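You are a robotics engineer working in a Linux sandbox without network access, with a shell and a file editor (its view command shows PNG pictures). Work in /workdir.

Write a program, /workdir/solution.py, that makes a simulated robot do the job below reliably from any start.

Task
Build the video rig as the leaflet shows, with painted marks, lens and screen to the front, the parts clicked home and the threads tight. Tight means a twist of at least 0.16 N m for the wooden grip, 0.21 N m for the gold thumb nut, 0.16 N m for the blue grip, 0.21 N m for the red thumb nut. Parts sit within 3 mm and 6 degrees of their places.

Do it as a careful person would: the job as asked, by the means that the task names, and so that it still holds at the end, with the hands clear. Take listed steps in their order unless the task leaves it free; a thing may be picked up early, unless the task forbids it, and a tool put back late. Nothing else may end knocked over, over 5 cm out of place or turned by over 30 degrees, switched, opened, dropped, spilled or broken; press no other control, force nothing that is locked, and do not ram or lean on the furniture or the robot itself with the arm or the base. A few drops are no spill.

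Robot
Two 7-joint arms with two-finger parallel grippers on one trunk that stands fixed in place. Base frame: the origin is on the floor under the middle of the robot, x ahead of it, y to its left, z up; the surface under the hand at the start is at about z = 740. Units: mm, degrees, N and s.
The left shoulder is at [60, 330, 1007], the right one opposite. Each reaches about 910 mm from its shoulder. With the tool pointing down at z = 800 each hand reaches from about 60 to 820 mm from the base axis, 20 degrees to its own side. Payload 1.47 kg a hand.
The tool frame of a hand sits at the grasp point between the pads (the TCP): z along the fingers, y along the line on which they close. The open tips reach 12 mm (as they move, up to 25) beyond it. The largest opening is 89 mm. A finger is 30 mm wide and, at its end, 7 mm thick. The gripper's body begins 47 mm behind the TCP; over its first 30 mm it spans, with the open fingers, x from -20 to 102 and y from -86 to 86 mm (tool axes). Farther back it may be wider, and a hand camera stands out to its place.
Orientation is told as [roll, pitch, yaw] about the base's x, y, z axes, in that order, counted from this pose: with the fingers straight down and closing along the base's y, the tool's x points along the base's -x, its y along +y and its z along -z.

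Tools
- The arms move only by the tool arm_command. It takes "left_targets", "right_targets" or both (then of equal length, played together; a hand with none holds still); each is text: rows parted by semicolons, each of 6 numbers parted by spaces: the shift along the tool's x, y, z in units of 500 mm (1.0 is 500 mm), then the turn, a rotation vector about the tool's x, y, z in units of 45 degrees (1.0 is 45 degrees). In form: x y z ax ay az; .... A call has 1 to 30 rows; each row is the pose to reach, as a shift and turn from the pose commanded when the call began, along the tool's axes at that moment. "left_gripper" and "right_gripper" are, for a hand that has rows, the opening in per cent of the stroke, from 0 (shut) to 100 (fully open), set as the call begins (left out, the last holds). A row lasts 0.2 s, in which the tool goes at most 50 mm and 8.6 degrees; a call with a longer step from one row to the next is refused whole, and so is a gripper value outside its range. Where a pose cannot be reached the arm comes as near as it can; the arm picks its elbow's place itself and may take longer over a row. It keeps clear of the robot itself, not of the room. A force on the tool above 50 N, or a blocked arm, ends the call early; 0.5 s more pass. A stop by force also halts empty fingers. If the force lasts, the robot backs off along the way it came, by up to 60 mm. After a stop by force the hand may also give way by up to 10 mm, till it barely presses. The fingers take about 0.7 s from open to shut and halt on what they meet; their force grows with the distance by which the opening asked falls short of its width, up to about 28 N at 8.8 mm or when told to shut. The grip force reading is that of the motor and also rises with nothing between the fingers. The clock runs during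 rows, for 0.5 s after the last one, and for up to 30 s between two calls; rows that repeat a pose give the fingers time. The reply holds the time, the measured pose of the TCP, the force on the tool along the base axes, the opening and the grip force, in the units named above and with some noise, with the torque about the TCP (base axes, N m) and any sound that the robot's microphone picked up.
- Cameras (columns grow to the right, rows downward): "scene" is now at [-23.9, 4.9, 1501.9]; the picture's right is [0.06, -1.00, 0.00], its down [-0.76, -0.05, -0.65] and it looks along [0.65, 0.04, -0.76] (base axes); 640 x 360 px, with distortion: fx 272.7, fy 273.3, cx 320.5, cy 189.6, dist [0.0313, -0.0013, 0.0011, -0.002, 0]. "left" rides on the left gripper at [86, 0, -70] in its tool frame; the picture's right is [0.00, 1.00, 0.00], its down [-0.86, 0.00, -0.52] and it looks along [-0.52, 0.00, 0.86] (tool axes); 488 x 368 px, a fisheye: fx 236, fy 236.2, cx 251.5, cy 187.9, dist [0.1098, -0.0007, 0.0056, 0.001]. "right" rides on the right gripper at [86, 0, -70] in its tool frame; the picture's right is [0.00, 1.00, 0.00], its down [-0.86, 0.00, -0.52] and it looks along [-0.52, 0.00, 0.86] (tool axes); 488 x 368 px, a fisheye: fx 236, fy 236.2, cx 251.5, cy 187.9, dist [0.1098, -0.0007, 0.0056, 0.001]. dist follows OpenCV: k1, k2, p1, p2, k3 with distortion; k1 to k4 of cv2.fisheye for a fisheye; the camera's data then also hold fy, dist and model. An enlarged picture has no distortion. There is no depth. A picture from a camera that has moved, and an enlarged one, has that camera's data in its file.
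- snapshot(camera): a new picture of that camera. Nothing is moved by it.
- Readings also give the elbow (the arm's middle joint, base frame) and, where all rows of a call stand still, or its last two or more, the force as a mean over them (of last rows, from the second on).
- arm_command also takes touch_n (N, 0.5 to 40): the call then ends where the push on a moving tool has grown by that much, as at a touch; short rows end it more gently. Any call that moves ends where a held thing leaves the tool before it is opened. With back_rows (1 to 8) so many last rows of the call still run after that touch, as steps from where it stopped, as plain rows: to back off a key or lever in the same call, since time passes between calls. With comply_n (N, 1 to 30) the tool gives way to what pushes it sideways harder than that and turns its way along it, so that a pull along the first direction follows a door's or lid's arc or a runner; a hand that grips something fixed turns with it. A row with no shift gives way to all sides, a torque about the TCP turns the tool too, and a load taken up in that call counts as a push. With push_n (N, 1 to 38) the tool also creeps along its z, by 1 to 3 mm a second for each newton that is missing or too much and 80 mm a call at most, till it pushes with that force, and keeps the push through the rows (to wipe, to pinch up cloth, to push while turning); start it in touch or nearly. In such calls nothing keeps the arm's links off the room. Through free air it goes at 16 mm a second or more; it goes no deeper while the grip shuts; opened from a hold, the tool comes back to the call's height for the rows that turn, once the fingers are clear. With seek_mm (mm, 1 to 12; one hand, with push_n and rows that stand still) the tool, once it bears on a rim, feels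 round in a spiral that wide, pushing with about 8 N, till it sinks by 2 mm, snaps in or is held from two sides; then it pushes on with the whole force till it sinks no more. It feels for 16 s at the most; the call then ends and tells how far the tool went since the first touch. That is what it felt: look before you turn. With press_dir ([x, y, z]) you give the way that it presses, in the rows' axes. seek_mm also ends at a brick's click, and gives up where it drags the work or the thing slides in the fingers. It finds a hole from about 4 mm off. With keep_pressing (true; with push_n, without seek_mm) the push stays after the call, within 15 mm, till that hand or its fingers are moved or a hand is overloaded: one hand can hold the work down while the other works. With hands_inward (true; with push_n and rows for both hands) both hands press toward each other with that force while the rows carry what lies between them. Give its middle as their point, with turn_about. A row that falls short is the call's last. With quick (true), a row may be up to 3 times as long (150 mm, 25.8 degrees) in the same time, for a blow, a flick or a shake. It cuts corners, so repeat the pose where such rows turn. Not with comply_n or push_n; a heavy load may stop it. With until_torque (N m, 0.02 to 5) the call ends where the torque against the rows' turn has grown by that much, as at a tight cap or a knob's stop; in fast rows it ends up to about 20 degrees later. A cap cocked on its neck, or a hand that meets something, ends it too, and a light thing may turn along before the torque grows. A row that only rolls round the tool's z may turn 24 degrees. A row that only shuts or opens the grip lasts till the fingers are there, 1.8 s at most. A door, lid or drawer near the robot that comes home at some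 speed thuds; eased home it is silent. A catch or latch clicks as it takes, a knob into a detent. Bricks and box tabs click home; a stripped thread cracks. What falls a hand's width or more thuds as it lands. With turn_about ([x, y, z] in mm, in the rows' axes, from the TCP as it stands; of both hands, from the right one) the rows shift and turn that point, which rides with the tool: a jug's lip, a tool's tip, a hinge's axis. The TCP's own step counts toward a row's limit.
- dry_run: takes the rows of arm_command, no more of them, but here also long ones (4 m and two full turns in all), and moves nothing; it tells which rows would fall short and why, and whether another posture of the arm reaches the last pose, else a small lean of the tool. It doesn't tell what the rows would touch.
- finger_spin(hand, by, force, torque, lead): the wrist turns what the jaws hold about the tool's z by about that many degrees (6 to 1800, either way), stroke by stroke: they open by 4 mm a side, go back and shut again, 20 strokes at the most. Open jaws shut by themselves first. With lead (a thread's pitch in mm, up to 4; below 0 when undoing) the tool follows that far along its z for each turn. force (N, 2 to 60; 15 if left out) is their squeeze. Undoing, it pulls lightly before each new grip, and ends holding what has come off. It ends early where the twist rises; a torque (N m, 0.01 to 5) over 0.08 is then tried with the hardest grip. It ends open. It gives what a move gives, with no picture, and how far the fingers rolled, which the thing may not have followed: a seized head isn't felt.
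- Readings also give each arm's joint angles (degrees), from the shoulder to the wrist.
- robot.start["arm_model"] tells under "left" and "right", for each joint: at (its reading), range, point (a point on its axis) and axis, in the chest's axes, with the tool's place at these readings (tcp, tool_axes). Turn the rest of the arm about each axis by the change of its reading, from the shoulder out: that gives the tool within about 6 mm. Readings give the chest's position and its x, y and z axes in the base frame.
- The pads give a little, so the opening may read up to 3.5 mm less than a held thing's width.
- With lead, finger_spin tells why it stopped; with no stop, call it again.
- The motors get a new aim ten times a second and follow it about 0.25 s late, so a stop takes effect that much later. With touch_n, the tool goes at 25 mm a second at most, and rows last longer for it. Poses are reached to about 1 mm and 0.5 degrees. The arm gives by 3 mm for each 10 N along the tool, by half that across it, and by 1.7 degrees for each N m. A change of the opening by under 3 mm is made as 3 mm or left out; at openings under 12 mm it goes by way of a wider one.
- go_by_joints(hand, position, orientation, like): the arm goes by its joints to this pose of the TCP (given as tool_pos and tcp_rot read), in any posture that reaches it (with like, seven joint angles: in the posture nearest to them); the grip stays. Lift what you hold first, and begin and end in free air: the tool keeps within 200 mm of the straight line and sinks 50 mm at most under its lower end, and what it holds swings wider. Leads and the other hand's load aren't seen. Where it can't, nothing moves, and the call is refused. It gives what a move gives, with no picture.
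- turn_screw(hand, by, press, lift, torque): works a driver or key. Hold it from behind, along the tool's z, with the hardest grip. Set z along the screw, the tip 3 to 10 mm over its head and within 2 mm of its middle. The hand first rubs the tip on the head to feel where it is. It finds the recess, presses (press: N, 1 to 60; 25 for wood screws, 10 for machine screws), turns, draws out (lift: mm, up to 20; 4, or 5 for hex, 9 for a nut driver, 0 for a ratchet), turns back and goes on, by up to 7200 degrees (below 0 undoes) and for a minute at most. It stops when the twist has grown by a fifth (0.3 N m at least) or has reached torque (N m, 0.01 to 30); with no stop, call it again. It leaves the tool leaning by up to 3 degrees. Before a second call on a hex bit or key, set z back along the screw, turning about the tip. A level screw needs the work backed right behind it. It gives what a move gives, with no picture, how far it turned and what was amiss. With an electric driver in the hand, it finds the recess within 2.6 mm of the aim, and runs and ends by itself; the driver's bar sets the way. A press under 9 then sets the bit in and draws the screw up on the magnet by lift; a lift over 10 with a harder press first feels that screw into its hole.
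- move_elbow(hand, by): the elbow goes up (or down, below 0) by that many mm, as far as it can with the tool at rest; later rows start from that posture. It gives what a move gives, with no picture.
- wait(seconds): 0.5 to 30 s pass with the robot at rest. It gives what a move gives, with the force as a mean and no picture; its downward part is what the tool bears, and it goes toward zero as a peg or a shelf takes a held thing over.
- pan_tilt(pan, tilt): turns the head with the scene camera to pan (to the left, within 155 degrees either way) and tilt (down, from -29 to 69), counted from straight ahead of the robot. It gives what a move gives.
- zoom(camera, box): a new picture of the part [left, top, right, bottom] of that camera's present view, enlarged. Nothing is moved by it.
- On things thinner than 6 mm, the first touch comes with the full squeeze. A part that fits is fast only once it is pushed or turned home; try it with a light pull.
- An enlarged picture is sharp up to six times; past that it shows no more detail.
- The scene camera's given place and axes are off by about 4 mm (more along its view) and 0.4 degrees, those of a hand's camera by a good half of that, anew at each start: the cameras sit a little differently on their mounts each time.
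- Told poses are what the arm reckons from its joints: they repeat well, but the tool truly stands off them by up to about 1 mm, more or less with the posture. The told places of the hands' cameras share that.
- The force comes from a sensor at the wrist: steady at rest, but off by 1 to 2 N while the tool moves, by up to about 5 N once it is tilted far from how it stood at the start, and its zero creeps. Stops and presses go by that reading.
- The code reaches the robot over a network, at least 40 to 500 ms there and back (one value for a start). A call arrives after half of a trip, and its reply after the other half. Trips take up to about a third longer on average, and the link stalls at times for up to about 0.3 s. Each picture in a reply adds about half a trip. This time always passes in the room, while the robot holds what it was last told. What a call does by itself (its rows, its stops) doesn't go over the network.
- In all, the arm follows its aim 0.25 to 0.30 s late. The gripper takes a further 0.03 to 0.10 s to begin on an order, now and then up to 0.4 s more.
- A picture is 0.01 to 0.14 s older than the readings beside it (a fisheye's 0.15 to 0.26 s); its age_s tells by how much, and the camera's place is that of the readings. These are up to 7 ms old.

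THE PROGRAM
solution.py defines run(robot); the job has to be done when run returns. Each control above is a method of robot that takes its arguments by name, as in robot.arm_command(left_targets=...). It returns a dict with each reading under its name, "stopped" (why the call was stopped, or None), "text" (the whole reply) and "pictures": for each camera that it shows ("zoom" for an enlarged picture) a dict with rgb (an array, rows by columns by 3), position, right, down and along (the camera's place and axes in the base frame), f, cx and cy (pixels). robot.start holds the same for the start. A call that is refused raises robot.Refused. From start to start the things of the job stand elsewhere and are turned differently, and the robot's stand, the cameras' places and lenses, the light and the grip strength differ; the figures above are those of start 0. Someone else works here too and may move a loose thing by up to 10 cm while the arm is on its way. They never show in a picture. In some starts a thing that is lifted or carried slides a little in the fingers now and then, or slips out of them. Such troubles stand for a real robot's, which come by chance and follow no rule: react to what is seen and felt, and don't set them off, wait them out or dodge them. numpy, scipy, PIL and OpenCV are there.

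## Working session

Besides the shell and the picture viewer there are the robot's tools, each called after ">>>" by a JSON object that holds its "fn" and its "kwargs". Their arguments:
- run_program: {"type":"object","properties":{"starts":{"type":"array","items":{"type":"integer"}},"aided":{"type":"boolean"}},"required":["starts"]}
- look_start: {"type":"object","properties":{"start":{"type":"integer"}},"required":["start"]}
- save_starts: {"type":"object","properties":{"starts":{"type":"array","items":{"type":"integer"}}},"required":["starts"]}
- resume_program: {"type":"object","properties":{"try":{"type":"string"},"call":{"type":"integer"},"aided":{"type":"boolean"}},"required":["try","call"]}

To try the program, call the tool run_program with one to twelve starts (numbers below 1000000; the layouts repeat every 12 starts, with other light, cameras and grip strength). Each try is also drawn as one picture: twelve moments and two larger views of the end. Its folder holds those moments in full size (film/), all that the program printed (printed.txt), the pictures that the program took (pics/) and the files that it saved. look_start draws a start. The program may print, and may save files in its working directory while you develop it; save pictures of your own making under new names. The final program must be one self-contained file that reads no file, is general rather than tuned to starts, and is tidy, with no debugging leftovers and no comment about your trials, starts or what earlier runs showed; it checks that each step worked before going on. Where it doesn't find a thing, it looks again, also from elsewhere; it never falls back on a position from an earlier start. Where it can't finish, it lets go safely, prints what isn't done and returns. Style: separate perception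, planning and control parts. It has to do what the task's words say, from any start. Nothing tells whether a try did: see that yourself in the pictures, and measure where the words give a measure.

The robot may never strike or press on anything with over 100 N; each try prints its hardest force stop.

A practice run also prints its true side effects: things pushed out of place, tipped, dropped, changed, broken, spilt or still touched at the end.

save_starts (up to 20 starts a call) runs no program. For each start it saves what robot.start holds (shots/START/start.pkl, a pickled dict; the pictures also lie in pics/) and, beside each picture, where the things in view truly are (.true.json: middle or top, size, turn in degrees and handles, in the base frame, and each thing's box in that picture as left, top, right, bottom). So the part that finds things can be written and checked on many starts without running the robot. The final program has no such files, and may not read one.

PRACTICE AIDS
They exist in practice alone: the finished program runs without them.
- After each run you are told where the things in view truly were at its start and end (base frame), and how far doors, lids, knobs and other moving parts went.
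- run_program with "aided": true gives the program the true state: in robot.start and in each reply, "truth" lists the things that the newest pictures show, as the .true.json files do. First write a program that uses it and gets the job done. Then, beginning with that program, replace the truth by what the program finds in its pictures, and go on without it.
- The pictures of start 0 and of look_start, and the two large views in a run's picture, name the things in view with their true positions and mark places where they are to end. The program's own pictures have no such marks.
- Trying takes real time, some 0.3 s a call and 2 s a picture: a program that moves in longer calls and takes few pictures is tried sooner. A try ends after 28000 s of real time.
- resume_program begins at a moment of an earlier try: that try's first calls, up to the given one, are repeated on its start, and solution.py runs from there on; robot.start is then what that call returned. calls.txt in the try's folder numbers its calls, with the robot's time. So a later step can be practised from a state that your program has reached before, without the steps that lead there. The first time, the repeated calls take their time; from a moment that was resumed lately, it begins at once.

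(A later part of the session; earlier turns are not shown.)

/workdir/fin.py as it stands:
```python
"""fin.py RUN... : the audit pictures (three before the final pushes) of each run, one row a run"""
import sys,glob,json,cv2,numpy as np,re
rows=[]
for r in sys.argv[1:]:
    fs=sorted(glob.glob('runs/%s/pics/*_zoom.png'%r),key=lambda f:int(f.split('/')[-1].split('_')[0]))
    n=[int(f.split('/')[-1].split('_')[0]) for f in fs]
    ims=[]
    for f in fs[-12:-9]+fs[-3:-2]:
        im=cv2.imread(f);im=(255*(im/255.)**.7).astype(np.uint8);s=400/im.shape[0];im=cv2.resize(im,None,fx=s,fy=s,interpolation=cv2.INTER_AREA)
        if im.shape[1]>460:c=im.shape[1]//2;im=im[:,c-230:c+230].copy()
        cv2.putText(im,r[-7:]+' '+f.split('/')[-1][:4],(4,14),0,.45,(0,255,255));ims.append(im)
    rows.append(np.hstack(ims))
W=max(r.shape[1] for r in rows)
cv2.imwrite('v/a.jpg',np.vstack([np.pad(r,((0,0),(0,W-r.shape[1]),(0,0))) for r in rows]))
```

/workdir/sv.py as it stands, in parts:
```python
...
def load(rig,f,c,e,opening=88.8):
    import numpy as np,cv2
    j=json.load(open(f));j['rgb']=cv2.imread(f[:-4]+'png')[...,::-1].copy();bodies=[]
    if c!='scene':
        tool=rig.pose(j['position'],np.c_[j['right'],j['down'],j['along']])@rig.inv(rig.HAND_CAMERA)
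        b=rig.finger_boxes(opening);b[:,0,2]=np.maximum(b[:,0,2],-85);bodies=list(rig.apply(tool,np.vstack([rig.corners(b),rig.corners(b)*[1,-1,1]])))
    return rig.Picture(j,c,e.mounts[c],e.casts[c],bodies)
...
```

>>> {"fn": "run_program", "kwargs": {"starts": [64,65,66,67,68,69], "aided": false}}

```text
start 64: the program ran to its end; ended at 2273 s after 1068 calls; force stops 0; side effects: none; picture: runs/040_start64/film.png
truly, at the start (base frame, mm): rig base plate middle [695.0, -20.0, 760.0], turned -90.0 degrees; yellow filter middle [780.0, 330.0, 794.0], turned -90.0 degrees; purple filter middle [780.0, 220.0, 794.0], turned -90.0 degrees; lens hood middle [353.0, 284.0, 760.0], turned -28.0 degrees; top bar middle [525.0, -20.0, 759.0], turned -90.0 degrees; white diffuser middle [780.0, -395.0, 779.0], turned -90.0 degrees; release plate middle [600.0, 150.0, 758.0], turned -90.0 degrees; white camera middle [670.0, 205.0, 791.0], turned -90.0 degrees; orange battery middle [390.0, 215.0, 747.0], turned -133.0 degrees; memory card middle [540.0, 230.0, 764.0], turned -90.0 degrees; bubble level middle [626.0, 333.0, 759.0], turned 46.0 degrees; filter holder middle [719.0, 319.0, 774.0], turned -112.0 degrees; wooden grip middle [692.0, -233.0, 763.0], turned -160.0 degrees; gold thumb nut middle [629.0, -447.0, 752.0], turned -39.0 degrees; blue grip middle [764.0, -206.0, 763.0], turned 75.0 degrees; red thumb nut middle [502.0, -266.0, 755.0], turned -112.0 degrees
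truly, at the end (base frame, mm): rig base plate middle [692.0, -20.0, 760.0], turned -90.0 degrees; yellow filter middle [642.0, -19.0, 815.0], turned -90.0 degrees; purple filter middle [659.0, -19.0, 815.0], turned -90.0 degrees; lens hood middle [606.0, -20.0, 812.0], turned -90.0 degrees; top bar middle [736.0, -19.0, 898.0], turned -90.0 degrees; white diffuser middle [720.0, -19.0, 949.0], turned -91.0 degrees; release plate middle [737.0, -20.0, 771.0], turned -90.0 degrees; white camera middle [717.0, -20.0, 818.0], turned -90.0 degrees; orange battery middle [741.0, 17.0, 833.0], turned -90.0 degrees; memory card middle [741.0, -58.0, 837.0], turned -90.0 degrees; bubble level middle [737.0, -20.0, 867.0], turned 1.0 degrees; filter holder middle [643.0, -20.0, 800.0], turned -90.0 degrees; wooden grip middle [737.0, 77.0, 834.0], turned -140.0 degrees; gold thumb nut middle [737.0, 77.0, 904.0], turned 174.0 degrees; blue grip middle [737.0, -117.0, 834.0], turned -172.0 degrees; red thumb nut middle [737.0, -117.0, 904.0], turned -76.0 degrees
The rig is built.

start 65: the program ran to its end; ended at 2150 s after 960 calls; force stops 0; side effects: none; picture: runs/040_start65/film.png
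truly, at the start (base frame, mm): rig base plate middle [695.0, 30.0, 760.0], turned -90.0 degrees; yellow filter middle [780.0, 380.0, 794.0], turned -90.0 degrees; purple filter middle [780.0, 270.0, 794.0], turned -90.0 degrees; lens hood middle [505.0, 399.0, 785.0], turned 90.0 degrees; top bar middle [525.0, 30.0, 759.0], turned -90.0 degrees; white diffuser middle [780.0, -345.0, 779.0], turned -90.0 degrees; release plate middle [600.0, 200.0, 758.0], turned -90.0 degrees; white camera middle [670.0, 255.0, 791.0], turned -90.0 degrees; orange battery middle [581.0, 318.0, 755.0], turned -120.0 degrees; memory card middle [540.0, 280.0, 764.0], turned -90.0 degrees; bubble level middle [450.0, 386.0, 751.0], turned -38.0 degrees; filter holder middle [694.0, 374.0, 774.0], turned 48.0 degrees; wooden grip middle [780.0, -140.0, 821.0], turned -90.0 degrees; gold thumb nut middle [644.0, -231.0, 755.0], turned -167.0 degrees; blue grip middle [705.0, -140.0, 821.0], turned -90.0 degrees; red thumb nut middle [507.0, -230.0, 755.0], turned -83.0 degrees
truly, at the end (base frame, mm): rig base plate middle [691.0, 29.0, 760.0], turned -90.0 degrees; yellow filter middle [641.0, 30.0, 815.0], turned -90.0 degrees; purple filter middle [659.0, 30.0, 815.0], turned -90.0 degrees; lens hood middle [605.0, 29.0, 812.0], turned -90.0 degrees; top bar middle [735.0, 29.0, 898.0], turned -90.0 degrees; white diffuser middle [718.0, 29.0, 949.0], turned -90.0 degrees; release plate middle [736.0, 29.0, 771.0], turned -90.0 degrees; white camera middle [716.0, 29.0, 818.0], turned -91.0 degrees; orange battery middle [741.0, 66.0, 833.0], turned 89.0 degrees; memory card middle [740.0, -9.0, 837.0], turned -91.0 degrees; bubble level middle [736.0, 29.0, 867.0], turned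 -90.0 degrees; filter holder middle [642.0, 29.0, 800.0], turned -90.0 degrees; wooden grip middle [736.0, 126.0, 834.0], turned 74.0 degrees; gold thumb nut middle [736.0, 126.0, 904.0], turned -26.0 degrees; blue grip middle [736.0, -68.0, 834.0], turned 27.0 degrees; red thumb nut middle [736.0, -68.0, 904.0], turned 31.0 degrees
The rig is built.

start 66: the program ran to its end; ended at 2526 s after 1059 calls; force stops 0; side effects: none; picture: runs/040_start66/film.png
truly, at the start (base frame, mm): rig base plate middle [695.0, 30.0, 760.0], turned -90.0 degrees; yellow filter middle [780.0, 380.0, 794.0], turned -90.0 degrees; purple filter middle [780.0, 270.0, 794.0], turned -90.0 degrees; lens hood middle [362.0, 296.0, 760.0], turned -63.0 degrees; top bar middle [435.0, 91.0, 756.0], turned 66.0 degrees; white diffuser middle [780.0, -345.0, 779.0], turned -90.0 degrees; release plate middle [600.0, 200.0, 758.0], turned -90.0 degrees; white camera middle [670.0, 255.0, 791.0], turned -90.0 degrees; orange battery middle [628.0, 422.0, 755.0], turned -63.0 degrees; memory card middle [540.0, 280.0, 764.0], turned -90.0 degrees; bubble level middle [601.0, 327.0, 759.0], turned -106.0 degrees; filter holder middle [698.0, 417.0, 774.0], turned 13.0 degrees; wooden grip middle [780.0, -140.0, 821.0], turned -90.0 degrees; gold thumb nut middle [635.0, -135.0, 755.0], turned -90.0 degrees; blue grip middle [705.0, -140.0, 821.0], turned -90.0 degrees; red thumb nut middle [502.0, -210.0, 755.0], turned 146.0 degrees
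truly, at the end (base frame, mm): rig base plate middle [692.0, 30.0, 760.0], turned -90.0 degrees; yellow filter middle [642.0, 30.0, 815.0], turned -90.0 degrees; purple filter middle [660.0, 31.0, 815.0], turned -90.0 degrees; lens hood middle [606.0, 31.0, 812.0], turned -90.0 degrees; top bar middle [736.0, 30.0, 898.0], turned -90.0 degrees; white diffuser middle [719.0, 30.0, 949.0], turned -91.0 degrees; release plate middle [737.0, 30.0, 771.0], turned -90.0 degrees; white camera middle [717.0, 30.0, 818.0], turned -90.0 degrees; orange battery middle [741.0, 67.0, 833.0], turned -90.0 degrees; memory card middle [741.0, -8.0, 837.0], turned -90.0 degrees; bubble level middle [737.0, 30.0, 867.0], turned -180.0 degrees; filter holder middle [643.0, 30.0, 800.0], turned -90.0 degrees; wooden grip middle [737.0, 127.0, 834.0], turned 75.0 degrees; gold thumb nut middle [737.0, 127.0, 904.0], turned 1.0 degrees; blue grip middle [736.0, -67.0, 834.0], turned 22.0 degrees; red thumb nut middle [736.0, -67.0, 904.0], turned 169.0 degrees
Setback with the lens hood: it slipped out of the fingers.
Setback with the teal battery: there is no clear way for the hand.
The rig is built.

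start 67: the program ran to its end; ended at 2590 s after 1104 calls; force stops 0; side effects: rig nut1 is still touched; picture: runs/040_start67/film.png
truly, at the start (base frame, mm): rig base plate middle [695.0, 30.0, 760.0], turned -90.0 degrees; yellow filter middle [780.0, 380.0, 794.0], turned -90.0 degrees; purple filter middle [780.0, 270.0, 794.0], turned -90.0 degrees; lens hood middle [438.0, 340.0, 760.0], turned 74.0 degrees; top bar middle [490.0, 92.0, 758.0], turned 93.0 degrees; white diffuser middle [780.0, -345.0, 779.0], turned -90.0 degrees; release plate middle [600.0, 200.0, 758.0], turned -90.0 degrees; white camera middle [670.0, 255.0, 791.0], turned -90.0 degrees; orange battery middle [581.0, 315.0, 755.0], turned 66.0 degrees; memory card middle [540.0, 280.0, 764.0], turned -90.0 degrees; bubble level middle [427.0, 281.0, 751.0], turned -28.0 degrees; filter holder middle [683.0, 363.0, 774.0], turned -88.0 degrees; wooden grip middle [797.0, -155.0, 763.0], turned -36.0 degrees; gold thumb nut middle [635.0, -135.0, 755.0], turned -90.0 degrees; blue grip middle [723.0, -148.0, 763.0], turned 126.0 degrees; red thumb nut middle [575.0, -135.0, 755.0], turned -90.0 degrees
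truly, at the end (base frame, mm): rig base plate middle [691.0, 31.0, 760.0], turned -90.0 degrees; yellow filter middle [641.0, 31.0, 815.0], turned -89.0 degrees; purple filter middle [659.0, 31.0, 815.0], turned -89.0 degrees; lens hood middle [605.0, 30.0, 812.0], turned -89.0 degrees; top bar middle [735.0, 30.0, 898.0], turned -90.0 degrees; white diffuser middle [782.0, -345.0, 779.0], turned -90.0 degrees; release plate middle [736.0, 31.0, 771.0], turned -90.0 degrees; white camera middle [716.0, 31.0, 818.0], turned -90.0 degrees; orange battery middle [741.0, 68.0, 833.0], turned -91.0 degrees; memory card middle [740.0, -7.0, 837.0], turned -91.0 degrees; bubble level middle [736.0, 31.0, 867.0], turned -90.0 degrees; filter holder middle [642.0, 31.0, 800.0], turned -89.0 degrees; wooden grip middle [736.0, 128.0, 834.0], turned 95.0 degrees; gold thumb nut middle [736.0, 128.0, 904.0], turned 2.0 degrees; blue grip middle [737.0, -66.0, 834.0], turned 62.0 degrees; red thumb nut middle [113.0, 34.0, 147.0], turned -99.0 degrees
Setback with the blue grip: it slipped out of the fingers.
Setback with the red thumb nut: it slipped out of the fingers.
Setback with the red thumb nut: no grasp is free, and it cannot be drawn into the open.
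Setback with the red thumb nut: no grasp is free, and it cannot be drawn into the open.
Setback with the red thumb nut: no grasp is free, and it cannot be drawn into the open.
Setback with the red thumb nut: no grasp is free, and it cannot be drawn into the open.
Setback with the red thumb nut: no grasp is free, and it cannot be drawn into the open.
Gave up: no headway with the red thumb nut.
Not done: red thumb nut, mic mount, LED light, monitor, diffuser, teal battery, microphone.

start 68: the program ran to its end; ended at 2186 s after 1060 calls; force stops 0; side effects: none; picture: runs/040_start68/film.png
truly, at the start (base frame, mm): rig base plate middle [695.0, 30.0, 760.0], turned -90.0 degrees; yellow filter middle [780.0, 380.0, 794.0], turned -90.0 degrees; purple filter middle [780.0, 270.0, 794.0], turned -90.0 degrees; lens hood middle [600.0, 404.0, 788.0], turned -114.0 degrees; top bar middle [472.0, 66.0, 758.0], turned -70.0 degrees; white diffuser middle [780.0, -345.0, 779.0], turned -90.0 degrees; release plate middle [600.0, 200.0, 758.0], turned -90.0 degrees; white camera middle [715.0, 252.0, 791.0], turned -90.0 degrees; orange battery middle [486.0, 425.0, 753.0], turned 106.0 degrees; memory card middle [540.0, 280.0, 764.0], turned -90.0 degrees; bubble level middle [426.0, 352.0, 751.0], turned 108.0 degrees; filter holder middle [677.0, 451.0, 772.0], turned -81.0 degrees; wooden grip middle [710.0, -191.0, 763.0], turned -101.0 degrees; gold thumb nut middle [646.0, -399.0, 749.0], turned 126.0 degrees; blue grip middle [767.0, -160.0, 763.0], turned -123.0 degrees; red thumb nut middle [549.0, -337.0, 755.0], turned 77.0 degrees
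truly, at the end (base frame, mm): rig base plate middle [691.0, 30.0, 760.0], turned -90.0 degrees; yellow filter middle [640.0, 30.0, 815.0], turned -90.0 degrees; purple filter middle [658.0, 31.0, 815.0], turned -90.0 degrees; lens hood middle [605.0, 30.0, 812.0], turned -90.0 degrees; top bar middle [735.0, 30.0, 898.0], turned -90.0 degrees; white diffuser middle [718.0, 30.0, 949.0], turned -90.0 degrees; release plate middle [735.0, 30.0, 771.0], turned -90.0 degrees; white camera middle [715.0, 31.0, 818.0], turned -91.0 degrees; orange battery middle [740.0, 67.0, 833.0], turned 88.0 degrees; memory card middle [738.0, -8.0, 837.0], turned -92.0 degrees; bubble level middle [735.0, 30.0, 867.0], turned 89.0 degrees; filter holder middle [642.0, 30.0, 800.0], turned -90.0 degrees; wooden grip middle [735.0, 127.0, 834.0], turned -149.0 degrees; gold thumb nut middle [735.0, 127.0, 904.0], turned -29.0 degrees; blue grip middle [736.0, -67.0, 834.0], turned -14.0 degrees; red thumb nut middle [736.0, -67.0, 904.0], turned 95.0 degrees
The rig is built.

start 69: the program ran to its end; ended at 2185 s after 1009 calls; force stops 0; side effects: none; picture: runs/040_start69/film.png
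truly, at the start (base frame, mm): rig base plate middle [690.0, 118.0, 760.0], turned -90.0 degrees; yellow filter middle [774.0, 468.0, 794.0], turned -90.0 degrees; purple filter middle [775.0, 358.0, 794.0], turned -90.0 degrees; lens hood middle [482.0, 388.0, 784.0], turned 77.0 degrees; top bar middle [438.0, 134.0, 757.0], turned -57.0 degrees; white diffuser middle [775.0, -257.0, 779.0], turned -90.0 degrees; release plate middle [595.0, 288.0, 758.0], turned -90.0 degrees; white camera middle [691.0, 354.0, 791.0], turned -74.0 degrees; orange battery middle [522.0, 488.0, 770.0], turned -82.0 degrees; memory card middle [535.0, 368.0, 764.0], turned -90.0 degrees; bubble level middle [364.0, 454.0, 751.0], turned -144.0 degrees; filter holder middle [658.0, 491.0, 774.0], turned 178.0 degrees; wooden grip middle [775.0, -52.0, 821.0], turned -90.0 degrees; gold thumb nut middle [630.0, -47.0, 755.0], turned -90.0 degrees; blue grip middle [682.0, -52.0, 821.0], turned -178.0 degrees; red thumb nut middle [604.0, -121.0, 755.0], turned 84.0 degrees
truly, at the end (base frame, mm): rig base plate middle [685.0, 118.0, 760.0], turned -91.0 degrees; yellow filter middle [634.0, 119.0, 815.0], turned -90.0 degrees; purple filter middle [652.0, 118.0, 815.0], turned -90.0 degrees; lens hood middle [599.0, 119.0, 812.0], turned -90.0 degrees; top bar middle [729.0, 118.0, 898.0], turned -91.0 degrees; white diffuser middle [712.0, 119.0, 949.0], turned -91.0 degrees; release plate middle [729.0, 118.0, 771.0], turned -91.0 degrees; white camera middle [709.0, 118.0, 818.0], turned -90.0 degrees; orange battery middle [733.0, 155.0, 833.0], turned 90.0 degrees; memory card middle [733.0, 80.0, 837.0], turned -90.0 degrees; bubble level middle [729.0, 118.0, 867.0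], turned -180.0 degrees; filter holder middle [635.0, 119.0, 800.0], turned -90.0 degrees; wooden grip middle [731.0, 215.0, 834.0], turned 5.0 degrees; gold thumb nut middle [731.0, 215.0, 904.0], turned 2.0 degrees; blue grip middle [728.0, 21.0, 834.0], turned -70.0 degrees; red thumb nut middle [728.0, 21.0, 904.0], turned 169.0 degrees
Setback with the top bar: the fingers met something on their way in.
The rig is built.
```

```bash
cd /workdir; ls runs/040_start67 | head; cat runs/040_start67/printed.txt; wc -l runs/040_start67/calls.txt; head -3 runs/040_start67/calls.txt | cut -c1-300; python3 fin.py 040_start64 040_start65 040_start66 040_start68; cp v/a.jpg v/f1.jpg
```

```text
calls.txt
film
film.png
pics
printed.txt
solution.py
Setback with the blue grip: it slipped out of the fingers.
Setback with the red thumb nut: it slipped out of the fingers.
Setback with the red thumb nut: no grasp is free, and it cannot be drawn into the open.
Setback with the red thumb nut: no grasp is free, and it cannot be drawn into the open.
Setback with the red thumb nut: no grasp is free, and it cannot be drawn into the open.
Setback with the red thumb nut: no grasp is free, and it cannot be drawn into the open.
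Setback with the red thumb nut: no grasp is free, and it cannot be drawn into the open.
Gave up: no headway with the red thumb nut.
Not done: red thumb nut, mic mount, LED light, monitor, diffuser, teal battery, microphone.
1104 runs/040_start67/calls.txt
1 3.9 s go_by_joints
2 8.1 s go_by_joints
3 9.4 s pan_tilt
```

View /workdir/runs/040_start67/film.png

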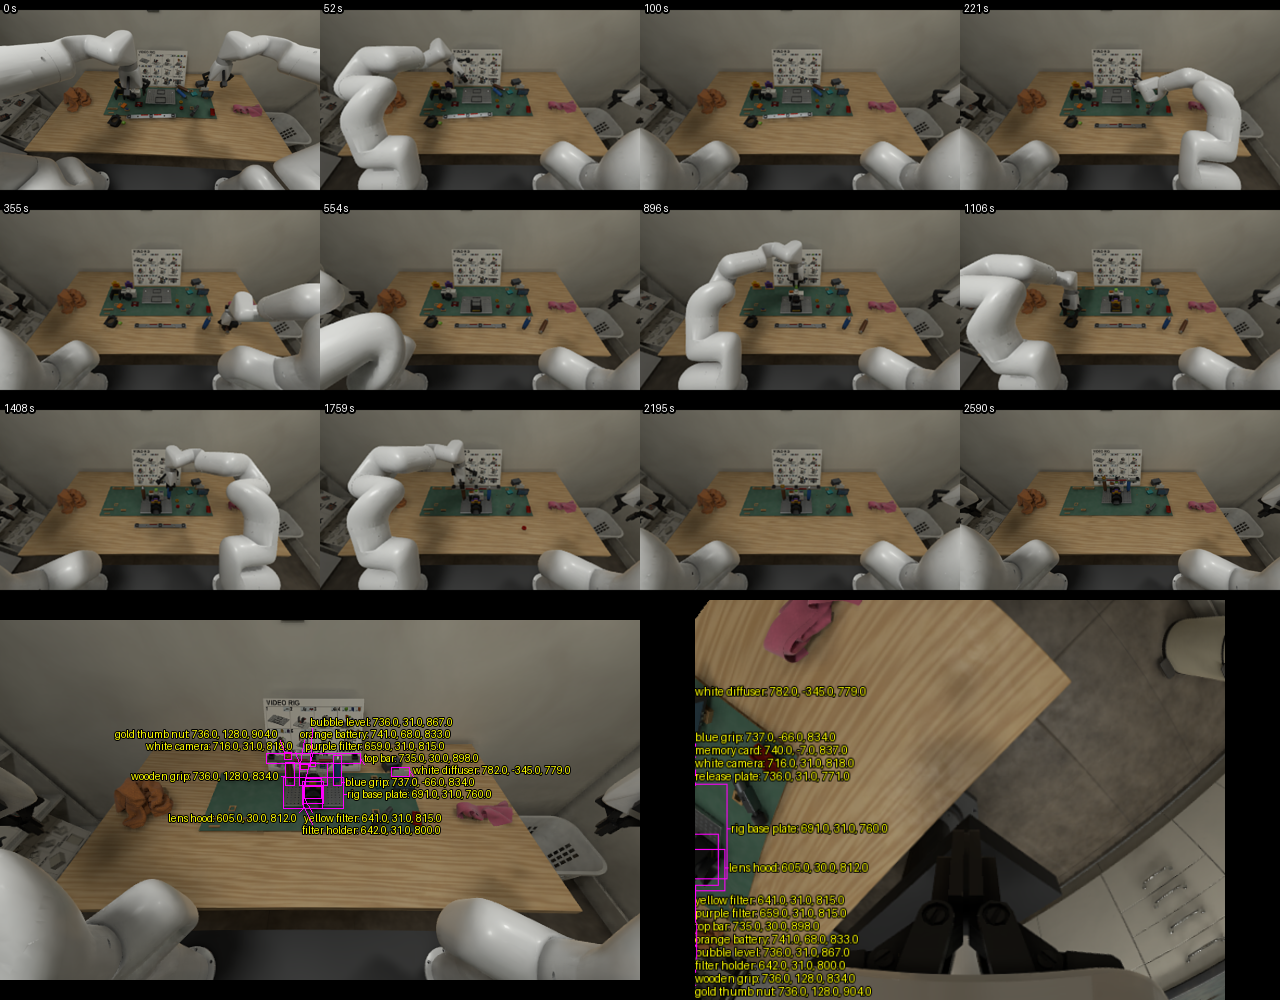

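```bash
cd /workdir; awk '$2>1740 && $2<2010' runs/040_start67/calls.txt | awk '{printf "%s:%s:%s ", $1,$2,substr($4,1,6)}' | fold -w 200; echo; python3 - <<'EOF'
import glob,json
fs=sorted(glob.glob('runs/040_start67/pics/*.json'),key=lambda f:int(f.split('/')[-1].split('_')[0]))
print(len(fs))
for f in fs[-130:]:
    if 'true' in f: continue
    j=json.load(open(f));print(f.split('/')[-1][:-5],[round(x) for x in j['position']],[round(x,2) for x in j['along']],round(j['f']),j.get('t',''),end=' | ')
EOF
```

```text
770:1759.0:finger 771:1821.1:finger 772:1846.6:finger 773:1848.1:arm_co 774:1849.5:arm_co 775:1849.8:zoom 776:1850.3:zoom 777:1851.9:dry_ru 778:1856.2:arm_co 779:1856.6:dry_ru 780:1860.0:arm_co 781:18
60.3:zoom 782:1860.8:zoom 783:1863.3:arm_co 784:1865.8:arm_co 785:1866.8:arm_co 786:1868.1:arm_co 787:1870.1:arm_co 788:1870.7:dry_ru 789:1873.7:arm_co 790:1876.2:arm_co 791:1876.5:dry_ru 792:1878.6:a
rm_co 793:1878.9:zoom 794:1879.5:dry_ru 795:1885.7:arm_co 796:1886.1:dry_ru 797:1887.3:arm_co 798:1887.6:zoom 799:1888.3:dry_ru 800:1893.1:arm_co 801:1893.5:zoom 802:1894.0:dry_ru 803:1897.1:arm_co 80
4:1897.4:zoom 805:1898.5:zoom 806:1899.0:zoom 807:1899.5:zoom 808:1900.0:zoom 809:1900.5:zoom 810:1901.0:zoom 811:1903.4:go_by_ 812:1903.7:zoom 813:1904.2:zoom 814:1906.8:go_by_ 815:1907.1:zoom 816:19
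07.6:zoom 817:1909.6:go_by_ 818:1912.2:go_by_ 819:1912.6:zoom 820:1913.1:zoom 821:1914.9:go_by_ 822:1915.2:zoom 823:1915.8:zoom 824:1918.5:go_by_ 825:1930.5:dry_ru 826:1933.5:arm_co 827:1933.8:zoom 82
8:1934.4:dry_ru 829:1940.1:arm_co 830:1940.4:dry_ru 831:1941.9:arm_co 832:1942.2:zoom 833:1942.8:dry_ru 834:1948.3:arm_co 835:1948.6:zoom 836:1979.1:dry_ru 837:1983.7:arm_co 838:1984.1:zoom 839:1984.8
:dry_ru 840:1990.9:arm_co 841:1991.2:dry_ru 842:1992.7:arm_co 843:1993.0:zoom 844:1993.6:dry_ru 845:1998.2:arm_co 846:1998.5:zoom 847:1999.1:dry_ru 848:2001.7:arm_co 849:2002.0:zoom 850:2005.7:dry_ru 
851:2008.7:arm_co 852:2009.1:zoom 853:2009.7:dry_ru 
334
854_zoom [538, -54, 1042] [-0.1, -0.59, -0.8] 437  | 859_zoom [451, -70, 1041] [0.22, -0.16, -0.96] 445  | 862_zoom [551, -379, 998] [-0.3, 0.67, -0.68] 436  | 865_zoom [-24, 0, 1501] [0.64, 0.0, -0.77] 1192  | 866_zoom [-24, 0, 1501] [0.64, 0.0, -0.77] 824  | 867_zoom [-24, 0, 1501] [0.64, 0.0, -0.77] 823  | 868_zoom [-24, 0, 1501] [0.64, 0.0, -0.77] 777  | 869_zoom [-24, 0, 1501] [0.64, 0.0, -0.77] 777  | 870_zoom [-24, 0, 1501] [0.64, 0.0, -0.77] 807  | 871_zoom [-24, 0, 1501] [0.64, 0.0, -0.77] 806  | 873_zoom [520, 391, 1180] [-0.36, -0.0, -0.93] 474  | 874_zoom [520, 391, 1180] [-0.36, -0.0, -0.93] 474  | 876_zoom [640, 390, 1180] [-0.02, 0.0, -1.0] 474  | 877_zoom [640, 390, 1180] [-0.02, 0.0, -1.0] 474  | 880_zoom [519, -391, 1181] [-0.36, 0.0, -0.93] 474  | 881_zoom [519, -391, 1181] [-0.36, 0.0, -0.93] 474  | 883_zoom [639, -391, 1180] [-0.02, -0.0, -1.0] 474  | 884_zoom [638, -391, 1180] [-0.02, -0.0, -1.0] 474  | 888_zoom [590, -623, 914] [-0.11, 0.59, -0.8] 962  | 893_zoom [555, -428, 888] [0.13, -0.78, -0.61] 958  | 896_zoom [-24, 0, 1501] [0.64, 0.0, -0.77] 1471  | 900_zoom [593, -408, 1041] [-0.1, -0.59, -0.8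] 435  | 905_zoom [595, -408, 1042] [-0.04, -0.23, -0.97] 442  | 908_zoom [471, -710, 997] [0.14, 0.65, -0.75] 450  | 911_zoom [-24, 0, 1501] [0.64, 0.0, -0.77] 1262  | 914_zoom [612, -609, 923] [-0.3, 0.52, -0.8] 967  | 919_zoom [510, -437, 899] [0.39, -0.68, -0.62] 969  | 924_zoom [-24, 0, 1501] [0.64, 0.0, -0.77] 1471  | 927_zoom [546, -408, 1041] [0.11, -0.6, -0.8] 452  | 932_zoom [547, -409, 1042] [0.04, -0.22, -0.98] 445  | 935_zoom [534, -734, 998] [-0.09, 0.66, -0.75] 433  | 938_zoom [-24, 0, 1501] [0.64, 0.0, -0.77] 1244  | 939_zoom [-24, 0, 1501] [0.64, 0.0, -0.77] 824  | 940_zoom [-24, 0, 1501] [0.64, 0.0, -0.77] 823  | 942_zoom [-24, 0, 1501] [0.64, 0.0, -0.77] 777  | 943_zoom [-24, 0, 1501] [0.64, 0.0, -0.77] 777  | 944_zoom [-24, 0, 1501] [0.64, 0.0, -0.77] 807  | 945_zoom [-24, 0, 1501] [0.64, 0.0, -0.77] 806  | 947_zoom [520, 390, 1180] [-0.36, -0.0, -0.93] 474  | 948_zoom [520, 390, 1180] [-0.36, -0.0, -0.93] 474  | 950_zoom [640, 390, 1180] [-0.02, -0.0, -1.0] 474  | 951_zoom [640, 390, 1180] [-0.02, -0.0, -1.0] 474  | 954_zoom [519, -391, 1179] [-0.36, 0.0, -0.93] 474  | 955_zoom [519, -391, 1179] [-0.36, 0.0, -0.93] 474  | 957_zoom [639, -390, 1180] [-0.02, 0.0, -1.0] 474  | 958_zoom [639, -390, 1180] [-0.02, 0.0, -1.0] 474  | 962_zoom [628, -592, 926] [-0.46, 0.39, -0.8] 968  | 965_zoom [547, -420, 900] [0.24, -0.74, -0.63] 962  | 970_zoom [-24, 0, 1501] [0.64, 0.0, -0.77] 1471  | 973_zoom [536, -693, 920] [0.3, 0.52, -0.8] 952  | 978_zoom [483, -548, 895] [0.35, -0.56, -0.75] 977  | 982_zoom [-24, 0, 1501] [0.64, 0.0, -0.77] 1473  | 986_zoom [474, -710, 1042] [0.46, 0.39, -0.8] 437  | 991_zoom [473, -712, 1041] [0.17, 0.14, -0.97] 438  | 994_zoom [673, -453, 999] [-0.49, -0.44, -0.75] 449  | 997_zoom [-24, 0, 1501] [0.64, 0.0, -0.77] 1247  | 998_zoom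 [-24, 0, 1501] [0.64, 0.0, -0.77] 824  | 999_zoom [-24, 0, 1501] [0.64, 0.0, -0.77] 823  | 1000_zoom [-24, 0, 1501] [0.64, 0.0, -0.77] 777  | 1001_zoom [-24, 0, 1501] [0.64, 0.0, -0.77] 777  | 1002_zoom [-24, 0, 1501] [0.64, 0.0, -0.77] 807  | 1003_zoom [-24, 0, 1501] [0.64, 0.0, -0.77] 806  | 1005_zoom [520, 391, 1181] [-0.36, -0.0, -0.93] 474  | 1006_zoom [520, 391, 1181] [-0.36, -0.0, -0.93] 474  | 1008_zoom [640, 390, 1180] [-0.02, -0.0, -1.0] 474  | 1009_zoom [640, 390, 1180] [-0.02, -0.0, -1.0] 474  | 1012_zoom [519, -390, 1181] [-0.36, 0.0, -0.93] 474  | 1013_zoom [519, -390, 1181] [-0.36, 0.0, -0.93] 474  | 1015_zoom [638, -390, 1180] [-0.02, 0.0, -1.0] 474  | 1016_zoom [638, -390, 1180] [-0.02, 0.0, -1.0] 474  | 1020_zoom [582, -462, 927] [-0.11, -0.59, -0.8] 972  | 1025_zoom [448, -540, 899] [0.63, 0.21, -0.75] 960  | 1029_zoom [-24, 0, 1501] [0.64, 0.0, -0.77] 1471  | 1032_zoom [447, -587, 1042] [0.56, 0.21, -0.8] 442  | 1038_zoom [535, -347, 997] [-0.09, -0.66, -0.75] 453  | 1041_zoom [604, -739, 998] [-0.31, 0.58, -0.75] 452  | 1044_zoom [-24, 0, 1501] [0.64, 0.0, -0.77] 1244  | 1045_zoom [-24, 0, 1501] [0.64, 0.0, -0.77] 824  | 1046_zoom [-24, 0, 1501] [0.64, 0.0, -0.77] 823  | 1047_zoom [-24, 0, 1501] [0.64, 0.0, -0.77] 777  | 1048_zoom [-24, 0, 1501] [0.64, 0.0, -0.77] 777  | 1049_zoom [-24, 0, 1501] [0.64, 0.0, -0.77] 807  | 1050_zoom [-24, 0, 1501] [0.64, 0.0, -0.77] 806  | 1052_zoom [521, 389, 1180] [-0.36, 0.0, -0.93] 474  | 1053_zoom [521, 390, 1180] [-0.36, 0.0, -0.93] 474  | 1055_zoom [642, 390, 1180] [-0.02, -0.0, -1.0] 474  | 1056_zoom [642, 390, 1180] [-0.02, -0.0, -1.0] 474  | 1059_zoom [519, -390, 1181] [-0.36, 0.0, -0.93] 474  | 1060_zoom [519, -390, 1181] [-0.36, 0.0, -0.93] 474  | 1062_zoom [639, -390, 1179] [-0.02, -0.0, -1.0] 474  | 1063_zoom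 [639, -390, 1180] [-0.02, -0.0, -1.0] 474  | 1067_zoom [514, -682, 919] [0.46, 0.39, -0.8] 962  | 1072_zoom [515, -527, 892] [0.14, -0.65, -0.75] 973  | 1075_zoom [-24, 0, 1501] [0.64, 0.0, -0.77] 1473  | 1078_zoom [699, -665, 1040] [-0.57, 0.2, -0.8] 430  | 1081_zoom [423, -749, 998] [0.66, 0.41, -0.63] 454  | 1084_zoom [641, -508, 1042] [-0.11, -0.2, -0.97] 435  | 1087_zoom [-24, 0, 1501] [0.64, 0.0, -0.77] 1247  | 1088_zoom [-24, 0, 1501] [0.64, 0.0, -0.77] 824  | 1089_zoom [-24, 0, 1501] [0.64, 0.0, -0.77] 823  | 1090_zoom [-24, 0, 1501] [0.64, 0.0, -0.77] 777  | 1091_zoom [-24, 0, 1501] [0.64, 0.0, -0.77] 777  | 1092_zoom [-24, 0, 1501] [0.64, 0.0, -0.77] 807  | 1093_zoom [-24, 0, 1501] [0.64, 0.0, -0.77] 806  | 1095_zoom [521, 389, 1180] [-0.36, -0.0, -0.93] 474  | 1096_zoom [521, 389, 1180] [-0.36, -0.0, -0.93] 474  | 1098_zoom [641, 389, 1180] [-0.02, -0.0, -1.0] 474  | 1099_zoom [641, 389, 1180] [-0.02, -0.0, -1.0] 474  | 1102_zoom [520, -390, 1180] [-0.36, -0.0, -0.93] 474  | 1103_zoom [520, -390, 1180] [-0.36, -0.0, -0.93] 474  | 1106_zoom [639, -389, 1180] [-0.02, -0.0, -1.0] 474  | 1107_zoom [639, -389, 1180] [-0.02, -0.0, -1.0] 474  | 1111_zoom [636, -663, 921] [-0.3, -0.52, -0.8] 958  | 1116_zoom [537, -833, 895] [0.39, 0.68, -0.62] 967  | 1119_zoom [-24, 0, 1501] [0.64, 0.0, -0.77] 1477  | 1122_zoom [668, -658, 923] [-0.56, -0.21, -0.8] 960  | 1127_zoom [481, -727, 898] [0.74, 0.27, -0.62] 969  | 1130_zoom [-24, 0, 1501] [0.64, 0.0, -0.77] 1477  | 1133_zoom [650, -572, 915] [-0.57, 0.21, -0.8] 958  | 1136_zoom [555, -427, 888] [0.24, -0.74, -0.63] 960  | 1141_zoom [-24, 0, 1501] [0.64, 0.0, -0.77] 1471  | 1148_zoom [-24, 0, 1501] [0.64, 0.0, -0.77] 1174  | 1149_zoom [556, 131, 860] [-0.39, -0.0, -0.92] 246  | 1150_zoom [556, -69, 861] [-0.39, 0.0, -0.92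] 233  | 1156_zoom [-24, 0, 1501] [0.64, 0.0, -0.77] 1241  | 1157_zoom [650, 129, 859] [-0.39, -0.0, -0.92] 234  | 1158_zoom [648, -70, 860] [-0.39, 0.0, -0.92] 231  | 1165_zoom [-24, 0, 1501] [0.64, 0.0, -0.77] 1241  | 1166_zoom [648, 128, 918] [-0.39, 0.0, -0.92] 335  | 1167_zoom [646, -70, 919] [-0.4, 0.0, -0.92] 353  | 
```

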